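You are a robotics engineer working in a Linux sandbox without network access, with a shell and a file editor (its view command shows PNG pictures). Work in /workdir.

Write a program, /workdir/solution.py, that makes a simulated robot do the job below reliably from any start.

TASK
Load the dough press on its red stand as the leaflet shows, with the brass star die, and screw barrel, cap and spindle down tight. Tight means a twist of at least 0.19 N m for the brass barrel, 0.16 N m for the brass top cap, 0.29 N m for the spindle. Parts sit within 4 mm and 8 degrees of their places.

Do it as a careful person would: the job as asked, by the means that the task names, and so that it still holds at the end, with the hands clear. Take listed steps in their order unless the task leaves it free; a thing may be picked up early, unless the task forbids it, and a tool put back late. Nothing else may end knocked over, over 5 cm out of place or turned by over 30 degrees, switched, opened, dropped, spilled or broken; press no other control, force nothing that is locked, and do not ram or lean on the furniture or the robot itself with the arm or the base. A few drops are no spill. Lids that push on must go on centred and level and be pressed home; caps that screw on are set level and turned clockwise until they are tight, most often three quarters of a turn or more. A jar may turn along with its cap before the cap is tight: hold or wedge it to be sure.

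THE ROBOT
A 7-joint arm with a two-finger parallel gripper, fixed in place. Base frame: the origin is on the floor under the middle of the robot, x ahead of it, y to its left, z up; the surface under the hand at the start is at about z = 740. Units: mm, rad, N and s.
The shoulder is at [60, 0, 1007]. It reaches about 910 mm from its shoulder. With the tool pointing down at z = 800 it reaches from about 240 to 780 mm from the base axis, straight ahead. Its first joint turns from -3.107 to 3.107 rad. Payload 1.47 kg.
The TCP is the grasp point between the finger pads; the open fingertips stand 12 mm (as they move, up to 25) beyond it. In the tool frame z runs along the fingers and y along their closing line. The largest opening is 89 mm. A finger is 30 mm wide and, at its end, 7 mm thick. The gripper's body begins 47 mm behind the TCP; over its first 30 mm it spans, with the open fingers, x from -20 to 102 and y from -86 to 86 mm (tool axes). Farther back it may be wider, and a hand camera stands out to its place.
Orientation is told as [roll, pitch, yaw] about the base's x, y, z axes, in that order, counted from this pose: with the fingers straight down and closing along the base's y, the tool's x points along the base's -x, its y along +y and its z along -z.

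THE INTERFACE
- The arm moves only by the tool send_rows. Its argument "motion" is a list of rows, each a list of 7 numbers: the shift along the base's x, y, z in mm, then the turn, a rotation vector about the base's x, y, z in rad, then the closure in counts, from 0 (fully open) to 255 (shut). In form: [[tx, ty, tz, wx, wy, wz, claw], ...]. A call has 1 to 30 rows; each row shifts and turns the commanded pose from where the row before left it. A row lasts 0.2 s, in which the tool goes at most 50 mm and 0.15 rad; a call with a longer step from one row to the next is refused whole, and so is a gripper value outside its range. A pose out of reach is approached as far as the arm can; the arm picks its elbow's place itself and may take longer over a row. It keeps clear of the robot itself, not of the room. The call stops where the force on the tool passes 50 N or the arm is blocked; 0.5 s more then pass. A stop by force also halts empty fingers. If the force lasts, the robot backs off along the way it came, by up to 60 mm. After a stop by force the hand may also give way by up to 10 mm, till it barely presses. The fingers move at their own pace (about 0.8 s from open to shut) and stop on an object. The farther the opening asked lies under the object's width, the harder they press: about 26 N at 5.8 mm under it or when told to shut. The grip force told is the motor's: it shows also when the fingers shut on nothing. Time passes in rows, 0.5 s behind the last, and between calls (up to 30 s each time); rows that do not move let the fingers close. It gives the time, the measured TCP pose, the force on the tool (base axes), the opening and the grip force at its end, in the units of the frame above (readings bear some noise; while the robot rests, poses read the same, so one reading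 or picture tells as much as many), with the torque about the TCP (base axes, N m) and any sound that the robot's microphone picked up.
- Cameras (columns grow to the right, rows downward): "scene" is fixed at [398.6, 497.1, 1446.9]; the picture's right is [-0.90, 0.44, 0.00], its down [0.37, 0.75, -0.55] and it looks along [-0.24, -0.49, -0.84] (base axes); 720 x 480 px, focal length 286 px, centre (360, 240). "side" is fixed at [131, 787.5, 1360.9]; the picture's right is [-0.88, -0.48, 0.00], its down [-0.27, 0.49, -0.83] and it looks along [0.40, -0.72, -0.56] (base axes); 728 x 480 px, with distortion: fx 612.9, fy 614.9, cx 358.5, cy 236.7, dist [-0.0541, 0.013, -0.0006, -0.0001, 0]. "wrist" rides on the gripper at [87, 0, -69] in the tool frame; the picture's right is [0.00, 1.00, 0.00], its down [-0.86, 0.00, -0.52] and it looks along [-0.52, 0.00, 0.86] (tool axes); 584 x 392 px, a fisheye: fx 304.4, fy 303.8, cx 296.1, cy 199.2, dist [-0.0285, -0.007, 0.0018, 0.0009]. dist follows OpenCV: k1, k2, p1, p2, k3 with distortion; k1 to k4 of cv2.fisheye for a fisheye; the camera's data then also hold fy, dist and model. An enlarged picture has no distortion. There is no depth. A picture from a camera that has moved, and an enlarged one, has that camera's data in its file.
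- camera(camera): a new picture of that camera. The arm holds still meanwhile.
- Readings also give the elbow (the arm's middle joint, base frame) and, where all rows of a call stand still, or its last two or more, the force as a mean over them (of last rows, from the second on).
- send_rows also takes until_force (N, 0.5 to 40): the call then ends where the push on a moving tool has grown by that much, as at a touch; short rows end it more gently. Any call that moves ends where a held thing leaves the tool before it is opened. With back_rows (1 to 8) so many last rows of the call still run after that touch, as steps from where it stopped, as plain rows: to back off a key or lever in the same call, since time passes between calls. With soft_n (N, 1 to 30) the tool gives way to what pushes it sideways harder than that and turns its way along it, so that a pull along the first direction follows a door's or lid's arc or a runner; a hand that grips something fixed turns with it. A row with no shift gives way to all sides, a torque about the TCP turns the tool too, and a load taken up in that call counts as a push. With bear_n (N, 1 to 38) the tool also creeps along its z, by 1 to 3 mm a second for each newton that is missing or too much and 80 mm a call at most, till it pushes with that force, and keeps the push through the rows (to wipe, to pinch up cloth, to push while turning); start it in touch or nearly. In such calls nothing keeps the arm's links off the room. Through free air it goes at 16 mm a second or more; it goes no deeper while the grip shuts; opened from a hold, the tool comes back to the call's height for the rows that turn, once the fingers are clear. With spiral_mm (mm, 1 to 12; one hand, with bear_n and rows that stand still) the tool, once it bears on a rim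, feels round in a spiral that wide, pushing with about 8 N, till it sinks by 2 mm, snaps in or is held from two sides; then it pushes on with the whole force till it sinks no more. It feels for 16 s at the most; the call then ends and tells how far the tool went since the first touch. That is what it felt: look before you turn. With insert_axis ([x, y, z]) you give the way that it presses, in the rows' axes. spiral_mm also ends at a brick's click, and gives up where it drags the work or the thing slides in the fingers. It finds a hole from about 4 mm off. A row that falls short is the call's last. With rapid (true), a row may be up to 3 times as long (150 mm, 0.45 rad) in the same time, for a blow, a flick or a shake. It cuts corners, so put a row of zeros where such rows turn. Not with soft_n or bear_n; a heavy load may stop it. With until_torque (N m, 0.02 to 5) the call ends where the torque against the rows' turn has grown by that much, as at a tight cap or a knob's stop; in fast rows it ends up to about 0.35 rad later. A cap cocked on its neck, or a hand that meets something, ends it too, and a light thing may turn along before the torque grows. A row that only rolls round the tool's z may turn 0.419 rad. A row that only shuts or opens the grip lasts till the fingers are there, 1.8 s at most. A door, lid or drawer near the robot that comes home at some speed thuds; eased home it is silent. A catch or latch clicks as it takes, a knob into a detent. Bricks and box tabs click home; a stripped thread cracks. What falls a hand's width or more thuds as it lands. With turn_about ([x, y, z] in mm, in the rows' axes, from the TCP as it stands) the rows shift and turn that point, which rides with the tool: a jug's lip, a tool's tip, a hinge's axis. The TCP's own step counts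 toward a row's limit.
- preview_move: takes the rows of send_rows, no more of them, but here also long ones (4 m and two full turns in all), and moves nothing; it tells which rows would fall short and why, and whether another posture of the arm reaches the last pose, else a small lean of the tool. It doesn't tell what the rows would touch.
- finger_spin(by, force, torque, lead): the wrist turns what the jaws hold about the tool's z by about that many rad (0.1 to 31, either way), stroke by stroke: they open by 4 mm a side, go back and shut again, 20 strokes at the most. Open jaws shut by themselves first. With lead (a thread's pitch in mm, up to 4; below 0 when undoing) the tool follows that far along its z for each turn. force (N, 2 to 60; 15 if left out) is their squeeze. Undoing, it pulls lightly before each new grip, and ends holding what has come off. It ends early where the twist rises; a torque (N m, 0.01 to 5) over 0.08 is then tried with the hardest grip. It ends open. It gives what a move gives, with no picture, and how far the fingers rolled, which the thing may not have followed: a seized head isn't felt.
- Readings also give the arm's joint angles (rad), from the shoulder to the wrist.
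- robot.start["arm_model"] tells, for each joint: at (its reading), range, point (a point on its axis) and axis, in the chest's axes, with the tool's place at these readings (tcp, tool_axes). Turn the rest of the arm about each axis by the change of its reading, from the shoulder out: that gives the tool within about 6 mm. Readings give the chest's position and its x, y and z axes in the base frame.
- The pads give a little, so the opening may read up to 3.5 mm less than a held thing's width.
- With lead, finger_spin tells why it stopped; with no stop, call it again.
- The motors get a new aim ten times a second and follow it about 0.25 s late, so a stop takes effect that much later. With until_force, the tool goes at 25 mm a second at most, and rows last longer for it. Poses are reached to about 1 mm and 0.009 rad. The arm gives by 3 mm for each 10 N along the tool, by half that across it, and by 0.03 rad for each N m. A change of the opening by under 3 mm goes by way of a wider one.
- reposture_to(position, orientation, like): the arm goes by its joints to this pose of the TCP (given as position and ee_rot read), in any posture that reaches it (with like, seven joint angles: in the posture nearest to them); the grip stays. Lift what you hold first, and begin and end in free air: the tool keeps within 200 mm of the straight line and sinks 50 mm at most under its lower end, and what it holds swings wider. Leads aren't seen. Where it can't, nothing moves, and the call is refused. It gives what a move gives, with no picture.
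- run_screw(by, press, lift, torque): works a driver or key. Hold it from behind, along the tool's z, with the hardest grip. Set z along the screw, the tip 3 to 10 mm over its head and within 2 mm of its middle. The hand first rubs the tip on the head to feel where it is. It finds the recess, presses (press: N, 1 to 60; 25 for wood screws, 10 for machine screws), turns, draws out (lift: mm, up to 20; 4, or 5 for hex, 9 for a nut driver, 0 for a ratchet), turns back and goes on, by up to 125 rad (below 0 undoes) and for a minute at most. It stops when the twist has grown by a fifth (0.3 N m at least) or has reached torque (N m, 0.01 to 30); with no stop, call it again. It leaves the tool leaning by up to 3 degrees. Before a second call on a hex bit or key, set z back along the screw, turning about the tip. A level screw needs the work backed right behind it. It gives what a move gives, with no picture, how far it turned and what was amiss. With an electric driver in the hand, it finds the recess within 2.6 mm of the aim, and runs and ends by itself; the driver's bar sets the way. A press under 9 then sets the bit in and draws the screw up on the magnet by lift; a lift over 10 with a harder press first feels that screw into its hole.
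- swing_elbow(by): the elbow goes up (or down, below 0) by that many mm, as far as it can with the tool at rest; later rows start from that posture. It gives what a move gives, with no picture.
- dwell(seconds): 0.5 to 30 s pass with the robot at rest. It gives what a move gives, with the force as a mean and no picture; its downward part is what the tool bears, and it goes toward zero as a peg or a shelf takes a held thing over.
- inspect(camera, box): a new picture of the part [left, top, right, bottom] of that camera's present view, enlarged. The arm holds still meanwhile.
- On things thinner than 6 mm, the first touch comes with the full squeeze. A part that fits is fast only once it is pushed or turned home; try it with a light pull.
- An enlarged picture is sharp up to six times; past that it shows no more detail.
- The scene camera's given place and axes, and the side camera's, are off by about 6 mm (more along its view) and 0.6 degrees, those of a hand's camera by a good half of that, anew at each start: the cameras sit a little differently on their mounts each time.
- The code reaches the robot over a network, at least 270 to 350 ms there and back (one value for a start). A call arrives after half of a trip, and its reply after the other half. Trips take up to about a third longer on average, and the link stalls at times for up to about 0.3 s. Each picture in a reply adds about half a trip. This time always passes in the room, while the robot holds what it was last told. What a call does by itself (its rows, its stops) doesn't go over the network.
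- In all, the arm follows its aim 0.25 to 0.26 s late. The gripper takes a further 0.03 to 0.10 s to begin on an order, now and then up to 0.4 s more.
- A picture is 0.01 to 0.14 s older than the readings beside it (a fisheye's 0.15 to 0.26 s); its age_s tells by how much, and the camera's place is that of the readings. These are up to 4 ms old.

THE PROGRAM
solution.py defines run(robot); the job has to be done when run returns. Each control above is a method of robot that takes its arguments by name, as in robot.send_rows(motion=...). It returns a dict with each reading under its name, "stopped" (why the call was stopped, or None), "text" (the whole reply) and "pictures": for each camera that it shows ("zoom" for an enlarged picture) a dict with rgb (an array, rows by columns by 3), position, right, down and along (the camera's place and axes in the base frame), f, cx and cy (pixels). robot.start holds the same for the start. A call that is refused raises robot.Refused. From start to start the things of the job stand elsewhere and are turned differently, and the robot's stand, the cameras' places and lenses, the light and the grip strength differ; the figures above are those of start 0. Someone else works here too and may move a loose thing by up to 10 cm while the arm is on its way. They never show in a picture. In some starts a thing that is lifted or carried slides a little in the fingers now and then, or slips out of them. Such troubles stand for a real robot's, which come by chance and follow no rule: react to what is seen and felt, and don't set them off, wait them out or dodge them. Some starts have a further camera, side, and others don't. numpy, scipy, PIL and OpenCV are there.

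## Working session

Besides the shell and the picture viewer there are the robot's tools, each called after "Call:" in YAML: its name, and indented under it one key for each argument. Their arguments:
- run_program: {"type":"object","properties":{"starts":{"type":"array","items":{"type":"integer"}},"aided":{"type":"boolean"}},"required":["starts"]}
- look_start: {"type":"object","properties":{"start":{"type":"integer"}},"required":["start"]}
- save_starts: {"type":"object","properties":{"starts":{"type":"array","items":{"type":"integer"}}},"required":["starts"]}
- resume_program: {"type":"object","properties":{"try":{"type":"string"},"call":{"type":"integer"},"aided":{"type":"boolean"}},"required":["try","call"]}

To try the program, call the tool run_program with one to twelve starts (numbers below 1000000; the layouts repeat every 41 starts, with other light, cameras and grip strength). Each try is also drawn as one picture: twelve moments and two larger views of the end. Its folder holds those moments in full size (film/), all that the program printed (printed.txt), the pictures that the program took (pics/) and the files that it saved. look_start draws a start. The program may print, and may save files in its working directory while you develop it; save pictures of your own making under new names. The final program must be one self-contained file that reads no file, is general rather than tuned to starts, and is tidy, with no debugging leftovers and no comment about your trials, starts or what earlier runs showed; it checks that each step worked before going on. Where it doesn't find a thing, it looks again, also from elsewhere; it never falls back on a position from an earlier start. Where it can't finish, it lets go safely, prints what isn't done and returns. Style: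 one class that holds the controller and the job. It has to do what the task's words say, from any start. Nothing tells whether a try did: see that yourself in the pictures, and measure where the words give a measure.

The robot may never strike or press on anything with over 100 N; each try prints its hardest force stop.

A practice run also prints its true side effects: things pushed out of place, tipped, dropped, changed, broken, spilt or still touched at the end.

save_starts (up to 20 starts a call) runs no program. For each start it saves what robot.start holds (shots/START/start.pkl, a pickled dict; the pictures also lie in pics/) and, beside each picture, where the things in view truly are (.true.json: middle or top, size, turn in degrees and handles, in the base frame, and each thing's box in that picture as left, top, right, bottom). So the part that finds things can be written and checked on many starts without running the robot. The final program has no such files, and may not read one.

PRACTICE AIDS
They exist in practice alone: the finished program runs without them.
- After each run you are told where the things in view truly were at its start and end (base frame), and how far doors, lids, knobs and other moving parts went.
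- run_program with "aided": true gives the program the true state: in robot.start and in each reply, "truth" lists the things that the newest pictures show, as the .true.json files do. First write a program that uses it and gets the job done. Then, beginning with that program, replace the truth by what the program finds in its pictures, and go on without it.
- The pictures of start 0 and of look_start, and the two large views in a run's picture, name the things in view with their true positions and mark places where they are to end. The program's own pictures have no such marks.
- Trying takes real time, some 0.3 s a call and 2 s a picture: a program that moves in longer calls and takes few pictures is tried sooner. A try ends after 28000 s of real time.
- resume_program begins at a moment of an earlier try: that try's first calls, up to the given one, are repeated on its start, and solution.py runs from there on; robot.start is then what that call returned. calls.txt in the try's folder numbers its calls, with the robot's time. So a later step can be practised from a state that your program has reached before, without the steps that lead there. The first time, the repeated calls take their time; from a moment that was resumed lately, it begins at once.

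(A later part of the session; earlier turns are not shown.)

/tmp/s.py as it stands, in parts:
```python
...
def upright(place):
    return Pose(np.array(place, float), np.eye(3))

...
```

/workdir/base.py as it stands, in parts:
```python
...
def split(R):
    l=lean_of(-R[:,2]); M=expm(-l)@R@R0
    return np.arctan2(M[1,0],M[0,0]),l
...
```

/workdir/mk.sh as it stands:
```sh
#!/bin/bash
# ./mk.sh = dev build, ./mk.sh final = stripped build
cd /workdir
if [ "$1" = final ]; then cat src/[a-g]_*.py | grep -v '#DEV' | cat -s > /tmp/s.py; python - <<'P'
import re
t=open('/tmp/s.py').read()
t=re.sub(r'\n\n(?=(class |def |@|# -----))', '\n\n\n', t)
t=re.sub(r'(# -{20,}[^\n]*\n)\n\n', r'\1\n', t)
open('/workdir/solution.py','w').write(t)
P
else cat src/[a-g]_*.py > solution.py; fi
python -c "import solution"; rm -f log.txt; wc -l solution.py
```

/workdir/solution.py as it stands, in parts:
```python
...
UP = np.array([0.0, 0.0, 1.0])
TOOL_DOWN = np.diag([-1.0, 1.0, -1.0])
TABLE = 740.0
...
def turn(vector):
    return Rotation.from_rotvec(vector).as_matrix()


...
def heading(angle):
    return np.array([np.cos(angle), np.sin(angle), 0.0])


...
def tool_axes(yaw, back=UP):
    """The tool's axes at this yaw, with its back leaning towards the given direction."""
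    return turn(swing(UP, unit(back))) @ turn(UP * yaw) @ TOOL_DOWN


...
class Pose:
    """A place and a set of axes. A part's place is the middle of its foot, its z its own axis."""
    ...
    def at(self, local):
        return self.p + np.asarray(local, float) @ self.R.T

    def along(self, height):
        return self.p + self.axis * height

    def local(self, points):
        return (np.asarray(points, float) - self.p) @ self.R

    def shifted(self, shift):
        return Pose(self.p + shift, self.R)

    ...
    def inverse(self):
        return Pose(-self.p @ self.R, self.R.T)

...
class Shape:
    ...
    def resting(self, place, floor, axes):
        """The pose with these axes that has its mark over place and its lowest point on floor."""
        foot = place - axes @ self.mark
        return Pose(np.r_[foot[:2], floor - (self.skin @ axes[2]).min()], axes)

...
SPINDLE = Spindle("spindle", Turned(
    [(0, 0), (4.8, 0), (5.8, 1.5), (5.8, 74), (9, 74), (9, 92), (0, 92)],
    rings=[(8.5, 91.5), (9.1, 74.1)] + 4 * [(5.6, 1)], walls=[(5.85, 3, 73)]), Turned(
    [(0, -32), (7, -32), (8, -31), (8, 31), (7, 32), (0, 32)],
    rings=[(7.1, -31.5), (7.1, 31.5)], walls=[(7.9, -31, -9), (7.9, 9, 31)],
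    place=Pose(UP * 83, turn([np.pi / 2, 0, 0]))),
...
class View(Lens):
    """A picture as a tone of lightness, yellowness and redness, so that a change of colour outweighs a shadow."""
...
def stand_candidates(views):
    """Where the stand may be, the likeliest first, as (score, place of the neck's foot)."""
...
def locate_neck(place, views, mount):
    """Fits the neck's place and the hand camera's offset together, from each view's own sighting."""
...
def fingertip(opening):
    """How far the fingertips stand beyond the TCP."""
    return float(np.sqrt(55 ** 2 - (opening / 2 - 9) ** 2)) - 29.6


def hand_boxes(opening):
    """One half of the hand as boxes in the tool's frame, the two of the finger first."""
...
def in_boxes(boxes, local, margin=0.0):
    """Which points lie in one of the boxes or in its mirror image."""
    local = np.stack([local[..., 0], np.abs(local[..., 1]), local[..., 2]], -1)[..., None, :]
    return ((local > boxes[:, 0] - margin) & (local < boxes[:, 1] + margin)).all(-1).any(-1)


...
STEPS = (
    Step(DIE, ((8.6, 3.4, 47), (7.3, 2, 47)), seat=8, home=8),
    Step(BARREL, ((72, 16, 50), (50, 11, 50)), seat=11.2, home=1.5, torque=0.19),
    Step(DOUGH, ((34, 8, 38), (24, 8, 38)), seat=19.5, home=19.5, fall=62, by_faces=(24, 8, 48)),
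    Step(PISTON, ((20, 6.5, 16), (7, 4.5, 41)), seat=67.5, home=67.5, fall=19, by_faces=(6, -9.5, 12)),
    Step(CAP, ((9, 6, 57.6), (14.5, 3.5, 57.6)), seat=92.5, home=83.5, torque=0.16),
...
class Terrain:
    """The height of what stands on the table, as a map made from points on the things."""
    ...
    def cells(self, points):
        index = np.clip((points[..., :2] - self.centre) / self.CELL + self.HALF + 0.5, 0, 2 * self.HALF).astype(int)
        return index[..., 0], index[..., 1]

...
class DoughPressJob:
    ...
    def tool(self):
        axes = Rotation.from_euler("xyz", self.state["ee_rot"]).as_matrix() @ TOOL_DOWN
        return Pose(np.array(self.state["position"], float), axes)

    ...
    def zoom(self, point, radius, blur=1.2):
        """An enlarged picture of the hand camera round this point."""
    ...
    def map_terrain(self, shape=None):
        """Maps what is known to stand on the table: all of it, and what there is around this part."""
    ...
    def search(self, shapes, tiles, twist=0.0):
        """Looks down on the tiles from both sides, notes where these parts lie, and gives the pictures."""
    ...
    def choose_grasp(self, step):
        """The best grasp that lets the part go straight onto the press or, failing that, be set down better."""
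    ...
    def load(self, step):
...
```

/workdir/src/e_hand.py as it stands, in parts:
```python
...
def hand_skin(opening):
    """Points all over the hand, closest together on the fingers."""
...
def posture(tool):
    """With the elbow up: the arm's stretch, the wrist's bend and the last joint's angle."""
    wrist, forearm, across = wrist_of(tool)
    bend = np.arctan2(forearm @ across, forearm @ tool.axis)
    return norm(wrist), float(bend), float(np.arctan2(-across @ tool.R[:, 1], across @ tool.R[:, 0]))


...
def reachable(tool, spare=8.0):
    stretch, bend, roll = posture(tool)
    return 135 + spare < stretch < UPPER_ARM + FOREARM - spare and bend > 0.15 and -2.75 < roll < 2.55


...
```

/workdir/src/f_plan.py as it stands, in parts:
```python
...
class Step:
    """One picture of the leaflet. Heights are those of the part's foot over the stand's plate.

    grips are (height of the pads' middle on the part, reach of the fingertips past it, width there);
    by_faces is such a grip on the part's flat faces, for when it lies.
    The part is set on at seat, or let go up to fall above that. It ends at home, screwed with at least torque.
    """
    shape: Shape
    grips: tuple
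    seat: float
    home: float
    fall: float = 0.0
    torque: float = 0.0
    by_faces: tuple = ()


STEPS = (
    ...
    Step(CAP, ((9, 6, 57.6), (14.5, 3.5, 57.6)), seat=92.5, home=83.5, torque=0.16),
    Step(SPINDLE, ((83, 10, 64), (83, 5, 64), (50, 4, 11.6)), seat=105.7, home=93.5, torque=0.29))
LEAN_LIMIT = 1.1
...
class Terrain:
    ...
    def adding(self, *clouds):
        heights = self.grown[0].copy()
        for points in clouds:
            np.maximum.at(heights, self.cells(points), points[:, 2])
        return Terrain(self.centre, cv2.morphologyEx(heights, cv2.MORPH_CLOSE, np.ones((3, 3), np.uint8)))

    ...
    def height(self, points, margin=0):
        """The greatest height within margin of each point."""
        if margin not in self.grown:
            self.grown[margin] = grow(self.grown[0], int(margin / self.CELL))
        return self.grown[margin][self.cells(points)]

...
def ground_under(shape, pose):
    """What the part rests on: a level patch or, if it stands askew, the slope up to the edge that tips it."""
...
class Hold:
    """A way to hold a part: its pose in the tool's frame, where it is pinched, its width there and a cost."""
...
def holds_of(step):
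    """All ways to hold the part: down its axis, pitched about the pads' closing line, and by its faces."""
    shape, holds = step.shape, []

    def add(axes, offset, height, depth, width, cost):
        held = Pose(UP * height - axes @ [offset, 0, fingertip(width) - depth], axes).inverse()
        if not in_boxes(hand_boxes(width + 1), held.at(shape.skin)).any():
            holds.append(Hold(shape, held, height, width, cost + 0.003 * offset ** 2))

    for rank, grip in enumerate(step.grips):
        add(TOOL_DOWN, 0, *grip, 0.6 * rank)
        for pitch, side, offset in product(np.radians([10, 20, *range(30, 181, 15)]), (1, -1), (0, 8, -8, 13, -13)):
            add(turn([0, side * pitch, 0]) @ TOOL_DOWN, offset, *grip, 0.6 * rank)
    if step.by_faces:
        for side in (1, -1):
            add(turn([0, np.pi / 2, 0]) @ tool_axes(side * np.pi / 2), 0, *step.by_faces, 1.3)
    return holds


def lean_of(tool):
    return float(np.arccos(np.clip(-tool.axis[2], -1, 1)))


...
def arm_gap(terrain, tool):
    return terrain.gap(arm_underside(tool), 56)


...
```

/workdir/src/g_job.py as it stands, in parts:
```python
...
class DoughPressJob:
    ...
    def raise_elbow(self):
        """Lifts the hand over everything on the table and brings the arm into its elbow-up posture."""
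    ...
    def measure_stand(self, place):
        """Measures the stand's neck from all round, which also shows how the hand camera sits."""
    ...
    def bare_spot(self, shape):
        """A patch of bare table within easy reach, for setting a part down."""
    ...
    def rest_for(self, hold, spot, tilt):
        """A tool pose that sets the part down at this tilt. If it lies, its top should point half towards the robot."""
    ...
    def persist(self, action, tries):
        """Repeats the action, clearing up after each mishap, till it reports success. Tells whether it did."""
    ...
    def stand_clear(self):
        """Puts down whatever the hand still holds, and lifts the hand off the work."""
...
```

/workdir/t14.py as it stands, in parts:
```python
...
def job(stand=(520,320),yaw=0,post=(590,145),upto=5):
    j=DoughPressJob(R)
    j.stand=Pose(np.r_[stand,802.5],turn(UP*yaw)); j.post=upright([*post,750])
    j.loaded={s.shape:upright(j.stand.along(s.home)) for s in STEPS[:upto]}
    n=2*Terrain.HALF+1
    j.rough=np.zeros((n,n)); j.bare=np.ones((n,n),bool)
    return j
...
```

```bash
cd /workdir; cat > t15.py <<'P'
import sys,time,numpy as np,pickle,solution as S
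from solution import *
from t14 import job
S.log=lambda *a,**k:None
STANDS=[((520,320),0),((520,20),0),((570,270),0),((495,453),np.pi/4),((570,20),0)]
def sample_pose(shape,j,rng,far=135):
    while True:
        tilt=rng.choice([t for t in shape.stable if not(shape is SPINDLE and t==0)])
        r,a=np.sqrt(rng.uniform(50**2,far**2)),rng.uniform(0,6.283)
        R=turn(UP*rng.uniform(0,6.283))@turn([0,tilt,0])
        p=shape.resting(j.stand.p+r*heading(a),TABLE,R)
        p=p.shifted((j.stand.p+r*heading(a)-p.at(shape.middle))*[1,1,0])
        l=j.stand.local(p.at(shape.skin))
        if not((abs(l[:,0])<55)&(abs(l[:,1])<61)).any(): return p
if __name__=='__main__':
  for k in map(int,sys.argv[2:]):
    step=STEPS[k]; shape=step.shape; rng=np.random.default_rng(k); bad=0; N=int(sys.argv[1]); t0=time.time()
    for n in range(N):
        st,yaw=STANDS[n%len(STANDS)]
        j=job(st,yaw,post=np.array(st)+(turn(UP*yaw)@[70,-175,0])[:2],upto=k)
        pose=sample_pose(shape,j,rng); j.loose[shape]=pose; j.truth={}; j.map_terrain(shape)
        try: j.choose_grasp(step)
        except Mishap:
            bad+=1; print(' ',n,st,j.stand.local(pose.at(shape.middle)).round()[:2],(j.stand.R.T@pose.axis).round(1),flush=True)
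    print(shape.name,bad,'of',N,f'{(time.time()-t0)/N:.1f}s',flush=True)
P
(timeout 550 python t15.py 40 5 3 0 > v/c1.txt 2>&1 &) ; timeout 550 python t15.py 40 1 4 2 > v/c2.txt 2>&1; sleep 5; cat v/c1.txt v/c2.txt
```

```text
  0 (520, 320) [  44. -115.] [-1.  -0.1  0. ]
  13 (495, 453) [ 57. -66.] [0.9 0.4 0. ]
  27 (570, 270) [-7. 97.] [1.  0.3 0. ]
spindle 3 of 40 7.2s
white piston 0 of 40 3.2s
brass barrel 0 of 40 2.3s
brass top cap 0 of 40 5.9s
dough roll 0 of 40 5.4s
```

```bash
cd /workdir; cat v/c1.txt; pgrep -f t15.py
```

```text
  0 (520, 320) [  44. -115.] [-1.  -0.1  0. ]
  13 (495, 453) [ 57. -66.] [0.9 0.4 0. ]
  27 (570, 270) [-7. 97.] [1.  0.3 0. ]
spindle 3 of 40 7.2s
white piston 0 of 40 3.2s
```

```bash
cd /workdir; python - <<'P'
def rep(f,a,b):
    t=open(f).read(); assert t.count(a)==1,(f,a,t.count(a)); open(f,'w').write(t.replace(a,b))
f='src/f_plan.py'
rep(f,'''    by_faces is such a grip on the part's flat faces, for when it lies.
''','''    by_faces is such a grip on the part's flat faces and by_arms are such grips on its handle, for when it lies.
''')
rep(f,'''    by_faces: tuple = ()
''','''    by_faces: tuple = ()
    by_arms: tuple = ()
''')
rep(f,'''seat=105.7, home=93.5, torque=0.29))''','''seat=105.7, home=93.5, torque=0.29,
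         by_arms=((26, 5, 16), (-26, 5, 16))))''')
rep(f,'''    """All ways to hold the part: down its axis, pitched about the pads' closing line, and by its faces."""
    shape, holds = step.shape, []

    def add(axes, offset, height, depth, width, cost):
        held = Pose(UP * height - axes @ [offset, 0, fingertip(width) - depth], axes).inverse()
        if not in_boxes(hand_boxes(width + 1), held.at(shape.skin)).any():
            holds.append(Hold(shape, held, height, width, cost + 0.003 * offset ** 2))

    for rank, grip in enumerate(step.grips):
        add(TOOL_DOWN, 0, *grip, 0.6 * rank)
        for pitch, side, offset in product(np.radians([10, 20, *range(30, 181, 15)]), (1, -1), (0, 8, -8, 13, -13)):
            add(turn([0, side * pitch, 0]) @ TOOL_DOWN, offset, *grip, 0.6 * rank)
    if step.by_faces:
        for side in (1, -1):
            add(turn([0, np.pi / 2, 0]) @ tool_axes(side * np.pi / 2), 0, *step.by_faces, 1.3)
    return holds
''','''    """All ways to hold the part: down its axis, pitched about the pads' closing line, by its faces and its arms."""
    shape, holds = step.shape, []

    def add(body, axes, offset, height, depth, width, cost):
        held = (body.place @ Pose(UP * height - axes @ [offset, 0, fingertip(width) - depth], axes)).inverse()
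        if not in_boxes(hand_boxes(width + 1), held.at(shape.skin)).any():
            holds.append(Hold(shape, held, body.place.along(height)[2], width, cost + 0.003 * offset ** 2))

    def add_pitched(body, grip, pitches, cost):
        for pitch, side, offset in product(np.radians(pitches), (1, -1), (0, 8, -8, 13, -13)):
            add(body, turn([0, side * pitch, 0]) @ TOOL_DOWN, offset, *grip, cost)

    main, handle = shape.bodies[0], shape.bodies[-1]
    for rank, grip in enumerate(step.grips):
        add(main, TOOL_DOWN, 0, *grip, 0.6 * rank)
        add_pitched(main, grip, [10, 20, *range(30, 181, 15)], 0.6 * rank)
    for grip in step.by_arms:
        add_pitched(handle, grip, range(45, 136, 15), 2.5)
    if step.by_faces:
        for side in (1, -1):
            add(main, turn([0, np.pi / 2, 0]) @ tool_axes(side * np.pi / 2), 0, *step.by_faces, 1.3)
    return holds
''')
P
./mk.sh; cat > t16.py <<'P'
import pickle,numpy as np,solution as S,time
from solution import *
from t14 import job
from t15 import *
np.set_printoptions(suppress=True,precision=2)
S.log=print
print(len(holds_of(STEPS[5])))
j=job(); j.loose[SPINDLE]=Pose(*pickle.load(open('v/sp431.pkl','rb'))); j.map_terrain(SPINDLE)
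t=time.time(); h,tool,op=j.choose_grasp(STEPS[5]); print(h.width,h.height,tool.p,tool.R,op,time.time()-t)
P
python t16.py; (timeout 500 python t15.py 40 0 > v/c2.txt 2>&1 &) ; timeout 500 python t15.py 60 5;  cat v/c2.txt
```

```text
1728 solution.py
387
grasp hold 2.50 lean 0.20 open 36 via 1.53 crowd 0.3 risk 0.00 [520.29   0.81  -0.94]
16 83.0 [609.42 229.42 772.3 ] [[-0.01  1.    0.09]
 [ 0.98  0.02 -0.18]
 [-0.18  0.08 -0.98]] 36 11.849941968917847
  13 (495, 453) [ 57. -66.] [0.9 0.4 0. ]
  41 (520, 20) [-72.  63.] [-0.4 -0.9  0. ]
  53 (495, 453) [ 76. -26.] [0.4 0.9 0. ]
spindle 3 of 60 7.7s
  35 (520, 320) [-11.  85.] [ 0.7 -0.8  0. ]
brass star die 1 of 40 7.1s
```

```bash
cd /workdir; cat > t17.py <<'P'
import sys
from t15 import *
from collections import Counter
np.set_printoptions(suppress=True,precision=2)
k=5; step=STEPS[k]; shape=step.shape; rng=np.random.default_rng(k)
for n in range(60):
    st,yaw=STANDS[n%len(STANDS)]
    j=job(st,yaw,post=np.array(st)+(turn(UP*yaw)@[70,-175,0])[:2],upto=k)
    pose=sample_pose(shape,j,rng)
    if n not in (13,41,53): continue
    j.loose[shape]=pose; j.map_terrain(shape); around=j.around.adding(ground_under(shape,pose)); spot=j.bare_spot(shape)
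    res=[]
    for y in (0,np.pi):
        part=pose@Pose(np.zeros(3),turn(UP*y))
        for hold in holds_of(step):
            tool=part@hold.held.inverse()
            if lean_of(tool)<LEAN_LIMIT:
                back=tool.shifted(-tool.axis*hold.standoff); op=hold.width+7
                sw=np.vstack([tool.at(hand_skin(op)),tool.at(hand_skin(hold.width)),back.at(hand_skin(op))])
                gaps=sw[:,2]-around.height(sw,2); i=gaps.argmin()
                res.append((-min(gaps[i],1)+(not reachable(tool))*8,hold.width,round(hold.cost,1),round(lean_of(tool),2),reachable(tool),reachable(back),np.array(posture(tool)),round(arm_gap(around,tool)),round(float(gaps[i]),1),j.stand.local(sw[i]).round(),hold))
    print(n)
    for r in sorted(res,key=lambda r:r[0])[:6]: print('  ',*r[1:-1],j.rest_for(r[-1],spot,1.53) is not None)
P
python t17.py
```

```text
13
   16 3.0 0.26 True True [623.24   0.95  -1.86] 26 -1.6 [128. -92. -51.] True
   16 3.0 0.26 True True [623.24   0.95  -1.86] 26 -1.6 [128. -92. -51.] True
   16 2.7 0.26 True True [621.38   0.94  -1.85] 25 -1.8 [128. -91. -51.] True
   16 2.7 0.26 True True [621.38   0.94  -1.85] 25 -1.8 [128. -91. -51.] True
   16 2.5 0.26 True True [618.47   0.93  -1.83] 23 -3.9 [36. 36. -4.] True
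   16 2.5 0.26 True True [618.47   0.93  -1.83] 23 -3.9 [36. 36. -4.] True
41
   16 2.5 0.26 True True [240.07   0.23   1.19] 198 -0.3 [-117.   62.  -63.] True
   16 2.5 0.26 True True [240.07   0.23   1.19] 198 -0.3 [-117.   62.  -63.] True
   16 2.7 0.26 True True [234.86   0.22   1.22] 196 -2.4 [-124.   65.  -65.] False
   16 2.7 0.26 True True [234.86   0.22   1.22] 196 -2.4 [-124.   65.  -65.] False
   16 3.0 0.26 True True [231.67   0.22   1.23] 195 -3.7 [-128.   67.  -66.] False
   16 3.0 0.26 True True [231.67   0.22   1.23] 195 -3.7 [-128.   67.  -66.] False
53
   64 0.8 0.22 False False [672.21   1.47   2.1 ] 44 -12.4 [ 36.  55. -12.] True
   64 0.8 0.22 False False [672.21   1.47  -1.04] 44 -12.4 [ 36.  55. -12.] True
   64 1.1 0.04 False False [643.57   1.22   1.98] 35 -18.5 [ 37.  25. -19.] True
   64 1.1 0.04 False False [643.57   1.22  -1.16] 35 -18.5 [ 37.  25. -19.] True
   16 2.7 0.26 False False [736.11   1.6   -2.8 ] 63 -18.5 [142.   7. -63.] False
   16 2.7 0.26 False False [736.11   1.6   -2.8 ] 63 -18.5 [142.   7. -63.] False
```

```bash
cd /workdir; ls shots | wc -l; ls shots/0/pics; python - <<'P'
import json,glob,numpy as np,re
t=json.load(open(glob.glob('/workdir/shots/0/pics/*scene.true.json')[0])); print([x for x in (t if isinstance(t,list) else t['things']) if 'leaflet' in x['name']]); print([x['name'] for x in (t if isinstance(t,list) else t['things'])])
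P
cat lst.py | head -30
```

```text
31
000_scene.json
000_scene.png
000_scene.true.json
000_side.json
000_side.png
000_side.true.json
000_wrist.json
000_wrist.png
000_wrist.true.json
[]
['brass star die', 'dough roll', 'white piston', 'brass barrel', 'brass top cap', 'spindle', 'spindle board', 'steel saucer']
import pickle,json,glob,sys
for s in range(int(sys.argv[1]),int(sys.argv[2])):
    d=pickle.load(open(f'shots/{s}/start.pkl','rb')); P=d['pictures']
    print('==',s,d['position'],d['ee_rot'],d['joint angles'],d['chest position'],list(P), P['scene']['position'], P['scene']['f'],P['scene']['rgb'].shape,P['wrist']['f'],P['wrist']['rgb'].shape)
    seen={}
    for f in glob.glob(f'shots/{s}/pics/*.true.json'):
        for t in json.load(open(f))['things']: seen[t['name']]=t
    for n,t in sorted(seen.items()): print('   ',n,[int(v) for v in t['centre']],[int(v) for v in t['size']],t['yaw'],t['tilt'],t['foot_top_z'])
```

```bash
cd /workdir; python - <<'P'
import json,glob,numpy as np,re
for s in range(31):
    seen={}
    for f in glob.glob(f'shots/{s}/pics/*.true.json'):
        for t in json.load(open(f))['things']: seen[t['name']]=t
    L=[t for n,t in seen.items() if 'leaflet' in n]
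    print(s,[(t['name'],[int(v) for v in t['centre']],[int(v) for v in t['size']],t['yaw'],t['tilt']) for t in L], [ (seen[n]['centre'][:2],seen[n]['yaw']) for n in ('spindle board',) if n in seen])
P
```

```text
0 [] [([507.0, 97.0], -102.0)]
1 [('press leaflet', [842, -80, 873], [420, 193, 265], -95.0, 0)] [([594.0, -142.0], -79.0)]
2 [] []
3 [] []
4 [] [([545.0, -55.0], -90.0)]
5 [('press leaflet', [847, 128, 873], [420, 193, 265], -84.0, 0)] [([547.0, 51.0], -92.0)]
6 [] [([545.0, 45.0], -90.0)]
7 [] []
8 [] []
9 [] [([552.0, 140.0], -93.0)]
10 [] [([537.0, 52.0], -90.0)]
11 [] []
12 [('press leaflet', [838, 74, 873], [420, 193, 265], -97.0, 0)] [([595.0, 95.0], -90.0)]
13 [] [([463.0, 157.0], -115.0)]
14 [] []
15 [] [([582.0, 88.0], -89.0)]
16 [] []
17 [] [([545.0, 145.0], -90.0)]
18 [] [([595.0, -105.0], -90.0)]
19 [] []
20 [] [([579.0, 38.0], -98.0)]
21 [] []
22 [] [([614.0, 140.0], -83.0)]
23 [] [([551.0, 147.0], -89.0)]
24 [] []
25 [] []
26 [] [([636.0, 346.0], -45.0)]
27 [] []
28 [] [([592.0, 144.0], -85.0)]
29 [] [([563.0, 141.0], -102.0)]
30 [] []
```

```bash
cd /workdir; cat > t18.py <<'P'
import glob,pickle,re,cv2,numpy as np
from solution import *
done={}
for f in sorted(glob.glob('runs/*/table_*.pkl')):
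    s=int(re.search(r'start(\d+)',f).group(1))%41
    if s not in done or f.split('/')[1]!=done[s].split('/')[1]: done[s]=f
ims=[]
for s,f in sorted(done.items()):
    d=pickle.load(open(f,'rb')); st=Pose(*d['stand']); T=Terrain(st.p)
    x,y=np.mgrid[330:-30:-3.0,560:-560:-3.0]
    P=st.at(np.dstack([x,y,0*x])); c=T.cells(P)
    im=np.dstack([d['bare'][c]*90+d['rough'][c].astype(float)*160]*3).astype(np.uint8).copy()
    for v,col in((120,(0,0,255)),(180,(0,255,0))): im[int((330-v)/3),::3]=col
    cv2.putText(im,str(s),(2,115),0,.5,(0,255,255)); ims.append(im)
while len(ims)%4: ims.append(ims[0]*0)
cv2.imwrite('v/feet.png',np.vstack([np.hstack(ims[i:i+4]) for i in range(0,len(ims),4)])); print(len(done))
P
python t18.py
```

```text
23
```

View /workdir/v/feet.png

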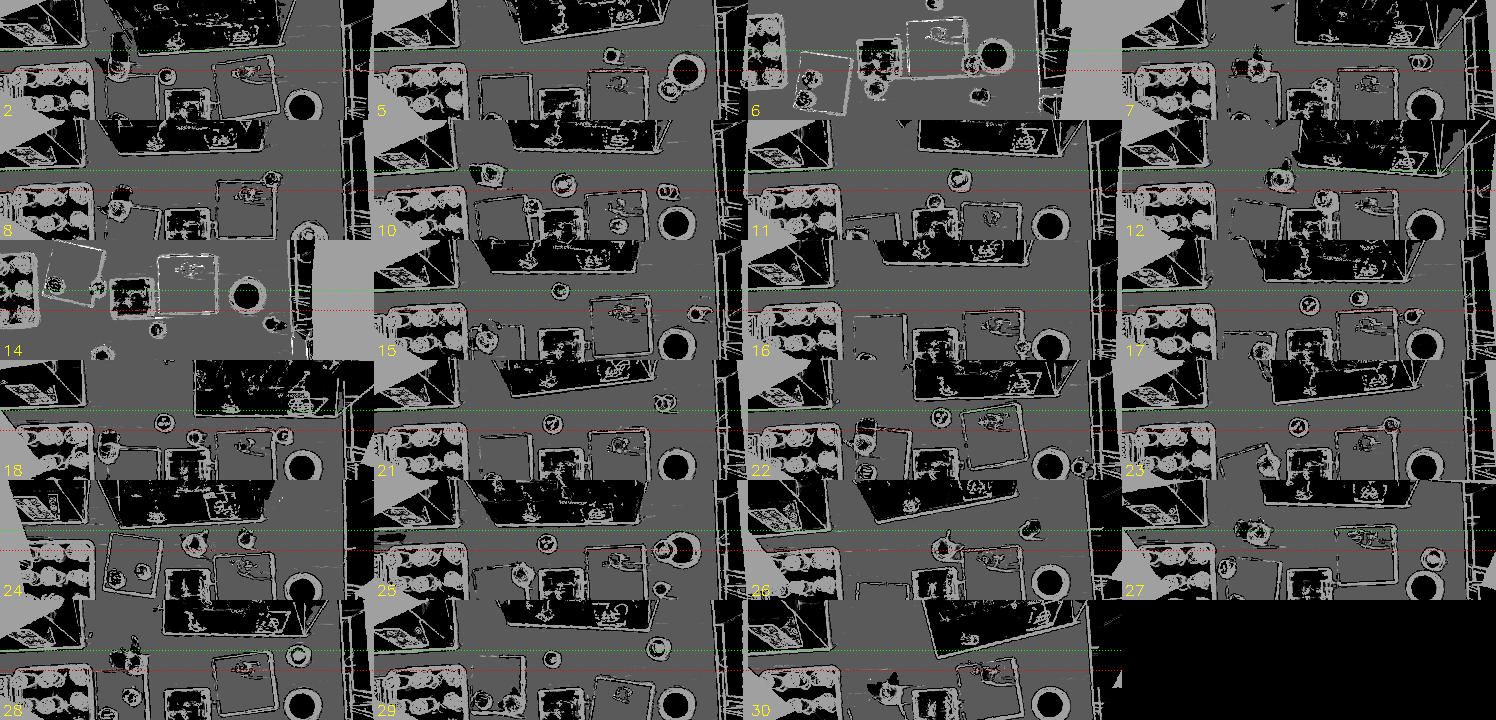

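```bash
cd /workdir; sed -i 's/by_arms=((26, 5, 16), (-26, 5, 16))/by_arms=((26, 4, 16), (-26, 4, 16))/' src/f_plan.py; cat > x_res.py <<'P'


class Resumed(DoughPressJob):
    def run(self):
        self.claw = 0.0
        if 'wrist' not in self.robot.start.get('pictures', {}):
            self.robot.start['pictures'] = self.robot.camera(camera='wrist')['pictures']
        self.grip(88)
        self.raise_elbow()
        assert self.measure_stand(np.array([520., 320, 802])) or True
        self.stand = upright([520, 320, 802.5]); self.post = upright([590, 145, 750])
        self.loaded = {s.shape: upright(self.stand.along(s.home)) for s in STEPS[:5]}
        self.map_terrain()
        self.persist(self.survey, 3)
        self.load(STEPS[5])
        self.stand_clear()


def run(robot):
    np.set_printoptions(suppress=True, precision=2, linewidth=200)
    Resumed(robot).run()
P
head -30 x_end.py; grep -n "mount" runs/032_start*/log.txt | head -3; grep -h neck runs/0*_start21/log.txt | head
```

```text
class X(DoughPressJob):
    def yaws(self):
        t=self.robot.inspect(camera='wrist',box=[150,100,450,380]).get('truth',[])
        return {x['name'].split()[-1]:(x['centre'] if 'die' in x['name'] else x['centre'][2],x.get('yaw')) for x in t if x['centre'][2]>810 and 'leaflet' not in x['name']}
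    def go(self,a,n,most=.7):
        T=[]
        for k in range(n):
            self.send([np.r_[0,0,-a*3/6.283,0,0,-a]]+[np.zeros(6)]*3); T.append(self.state['wrist_torque'][2])
            if abs(T[-1])>most or self.roll>2.9: break
        log('GO',a,f'{self.roll:.2f}',' '.join(f'{t:.2f}' for t in T),self.state['opening'],self.yaws())
    def tighten(self, step, pose):
        log('START', step.shape.name, self.yaws())
        return super().tighten(step,pose)
    def draw_tight(self, step):
        r=super().draw_tight(step)
        if r:
            log('TIGHT',step.shape.name,self.yaws())
            w=self.state['opening']
            if step.shape is SPINDLE:
                self.go(-.02,10); self.go(.02,10); self.grip(w+10); self.roll_by(-np.pi); self.grip(0)
                self.go(.04,30,.85); self.go(-.02,14);
            elif step.shape is BARREL:
                self.grip(w+10); self.roll_by(1.0-self.roll); self.grip(0)
                self.go(-.01,10,.25); self.grip(w+10); self.roll_by(1.4-self.roll); self.grip(0); r=super().draw_tight(step)
        return r
def run(robot):
    np.set_printoptions(suppress=True, precision=2, linewidth=200)
    X(robot).run()
neck [520.19 320.21 802.13] 0.9823164939880371 [ 0.82  0.83  1.14 -0.   -0.   -0.  ]
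```

```bash
cd /workdir; ./mk.sh; cat > mnt.py <<'P'
import sys,json,cv2,glob,numpy as np
from solution import *
d=sys.argv[1]; mount=np.zeros(6)
def V(f):
    p=json.load(open(f)); p['rgb']=cv2.imread(f[:-4]+'png')[...,::-1].copy(); return View(p,mount)
views=[V(f) for f in sorted(glob.glob(d+'/pics/*zoom.json'))[:7]]
fit=locate_neck(stand_candidates(views[:2])[0][1],views,mount)
print(fit.pose.p.round(2).tolist(),fit.support,mount.round(5).tolist())
P
python mnt.py runs/042_start431
```

```text
1728 solution.py
[519.91, 320.55, 801.74] 0.9647794961929321 [-1.50605, 0.98085, -1.64292, -0.00288, -0.00122, -0.00532]
```

```bash
cd /workdir; python - <<'P'
t=open('x_res.py').read()
t=t.replace("        assert self.measure_stand(np.array([520., 320, 802])) or True\n","        self.mount[:] = [-1.50605, 0.98085, -1.64292, -0.00288, -0.00122, -0.00532]\n").replace("upright([520, 320, 802.5])","upright([519.91, 320.55, 801.74])")
t=t.replace("    Resumed(robot).run()","    if 'scene' not in robot.start.get('pictures', {}):\n        robot.start.setdefault('pictures', {})['scene'] = {'position': [0, 0, 0]}\n    Resumed(robot).run()")
open('x_res.py','w').write(t)
P
cat x_res.py >> solution.py; sed -n 226,236p runs/042_start431/calls.txt
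```

```text
226 650.8 s send_rows
227 652.7 s send_rows
228 655.9 s send_rows
229 659.8 s send_rows
230 661.2 s send_rows
231 662.8 s send_rows
232 665.0 s send_rows
233 665.2 s inspect
234 671.3 s send_rows
235 671.5 s inspect
236 695.3 s send_rows
```

Call:
resume_program:
  try: "042_start431"
  call: 232
  aided: true

```text
start 431: the program crashed; ended at 1012 s after 155 calls; force stops 0; side effects: none; picture: runs/043_start431/film.png
truly, at the start (base frame, mm): brass star die middle [660.0, 342.0, 746.0], turned -142.0 degrees; dough roll middle [704.0, 7.0, 764.0], turned -59.0 degrees; white piston middle [338.0, 139.0, 753.0], turned 78.0 degrees; brass barrel middle [406.0, 374.0, 787.0], turned 176.0 degrees; brass top cap middle [414.0, 270.0, 752.0], turned -140.0 degrees; spindle middle [590.0, 145.0, 796.0], turned -90.0 degrees; spindle board middle [545.0, 145.0, 765.0], turned -90.0 degrees; die board middle [545.0, 485.0, 745.0], turned -90.0 degrees; steel ribbon die middle [495.0, 527.0, 755.0], turned -90.0 degrees; steel saucer middle [515.0, -25.0, 746.0], turned 90.0 degrees
truly, at the end (base frame, mm): brass star die middle [521.0, 320.0, 816.0], turned -149.0 degrees; dough roll middle [520.0, 322.0, 846.0], turned -26.0 degrees; white piston middle [520.0, 321.0, 883.0], turned 74.0 degrees; brass barrel middle [520.0, 320.0, 851.0], turned 124.0 degrees; brass top cap middle [520.0, 320.0, 898.0], turned -136.0 degrees; spindle middle [522.0, 242.0, 787.0], turned -42.0 degrees; orange laddu middle [490.0, 640.0, 763.0], turned -176.0 degrees; steel ribbon die middle [495.0, 527.0, 755.0], turned -90.0 degrees; orange laddu middle [490.0, 713.0, 763.0], turned 137.0 degrees; cup of fried rings middle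 [563.0, 640.0, 760.0], turned -35.0 degrees; die board middle [545.0, 485.0, 745.0], turned -90.0 degrees; orange laddu middle [490.0, 786.0, 763.0], turned 90.0 degrees; cup of fried rings middle [563.0, 713.0, 760.0], turned -82.0 degrees; square steel tray middle [563.0, 713.0, 746.0], turned -90.0 degrees
Traceback (most recent call last):
  File "solution.py", line 1751, in run
    Resumed(robot).run()
    ~~~~~~~~~~~~~~~~~~^^
  File "solution.py", line 1743, in run
    self.load(STEPS[5])
    ~~~~~~~~~^^^^^^^^^^
  File "solution.py", line 1671, in load
    if not self.persist(lambda: self.advance(step), 20):
           ~~~~~~~~~~~~^^^^^^^^^^^^^^^^^^^^^^^^^^^^^^^^
  File "solution.py", line 1659, in persist
    if action():
       ~~~~~~^^
  File "solution.py", line 1671, in <lambda>
    if not self.persist(lambda: self.advance(step), 20):
                                ~~~~~~~~~~~~^^^^^^
  File "solution.py", line 1635, in advance
    views = self.locate(shape)
  File "solution.py", line 1321, in locate
    raise Failure(f"the {shape.name} wasn't found")
<run_path>.Failure: the spindle wasn't found
```

```bash
cd /workdir; cat runs/043_start431/log.txt | cut -c1-200
```

```text
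elbow [-20.7, -91.4, 1280.8] [ 0.62 -0.56 -0.53  2.13 -0.27  1.52  1.66] -> [-25.4, -70.0, 1283.1] [ 0.51 -0.53 -0.46  2.14 -0.23  1.5   1.61] None [419.95   1.47   1.37]
elbow [-21.3, -85.9, 1280.5] [ 0.58 -0.56 -0.51  2.15 -0.26  1.5   1.64] -> [-26.1, -58.0, 1286.7] [ 0.4  -0.52 -0.38  2.15 -0.18  1.48  1.56] None [415.63   1.45   1.37]
examine spindle [-2.1 78.6 157.2 t0/42] [5.5 86.6 202.5 t150/42] sup 0.27 col 0.04
elbow [-139.3, -141.4, 1173.4] [ 0.53 -1.14 -0.39  2.4  -0.37  1.82  2.62] -> [-158.1, 1.2, 1210.2] [-0.04 -1.   -0.16  2.43 -0.13  1.7   2.21] None [344.25   1.68   2.  ]
```

View /workdir/runs/043_start431/film.png

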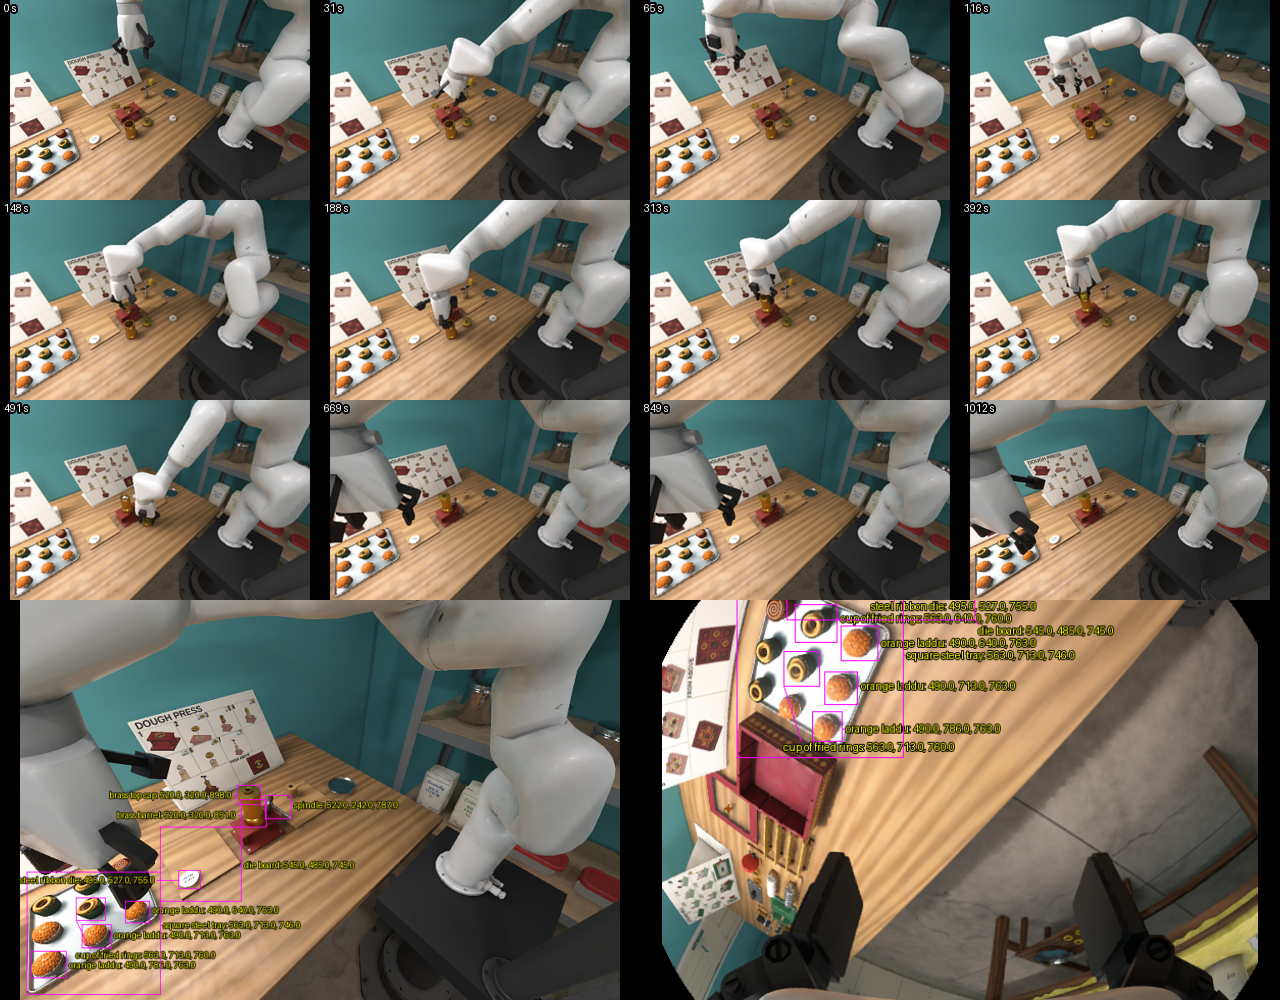

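```bash
cd /workdir; ls runs/043_start431/pics | grep png | tr '\n' ' '; cat > sheet.py <<'P'
import sys,cv2,glob,numpy as np
d,a,b=sys.argv[1],int(sys.argv[2]),int(sys.argv[3]); W=int(sys.argv[4]) if len(sys.argv)>4 else 4
fs=sorted(glob.glob(d+'/pics/*zoom.png'))[a:b]; S=1440//W
ims=[]
for f in fs:
    im=cv2.imread(f); k=S/max(im.shape[:2]); im=cv2.resize(im,None,fx=k,fy=k,interpolation=cv2.INTER_AREA); o=np.zeros((S,S,3),np.uint8); o[:im.shape[0],:im.shape[1]]=im[:S,:S]
    cv2.putText(o,f[-12:-9],(3,15),0,.55,(0,255,255),2); ims.append(o)
while len(ims)%W: ims.append(ims[0]*0)
cv2.imwrite('v/sheet.png',np.vstack([np.hstack(ims[i:i+W]) for i in range(0,len(ims),W)]))
P
python sheet.py runs/043_start431 0 12
```

```text
270_wrist.png 276_zoom.png 278_zoom.png 280_zoom.png 282_zoom.png 284_zoom.png 286_zoom.png 288_zoom.png 290_zoom.png 292_zoom.png 294_zoom.png 298_zoom.png 300_zoom.png 302_zoom.png 304_zoom.png 306_zoom.png 308_zoom.png 310_zoom.png 313_zoom.png 315_zoom.png 317_zoom.png 319_zoom.png 321_zoom.png 324_zoom.png 326_zoom.png 329_zoom.png 331_zoom.png 333_zoom.png 335_zoom.png 337_zoom.png 339_zoom.png 341_zoom.png 343_zoom.png 345_zoom.png 347_zoom.png 349_zoom.png 351_zoom.png 354_zoom.png 356_zoom.png 358_zoom.png 360_zoom.png 362_zoom.png 364_zoom.png 366_zoom.png 368_zoom.png 370_zoom.png 372_zoom.png 374_zoom.png 376_zoom.png 379_zoom.png 381_zoom.png 383_zoom.png 385_zoom.png 387_zoom.png 389_zoom.png 391_zoom.png 393_zoom.png 396_zoom.png 398_zoom.png 400_zoom.png 402_zoom.png 404_zoom.png 406_zoom.png 408_zoom.png 410_zoom.png 412_zoom.png 414_zoom.png 416_zoom.png 418_zoom.png 420_zoom.png 422_zoom.png 424_zoom.png 428_zoom.png 430_zoom.png 432_zoom.png 
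```

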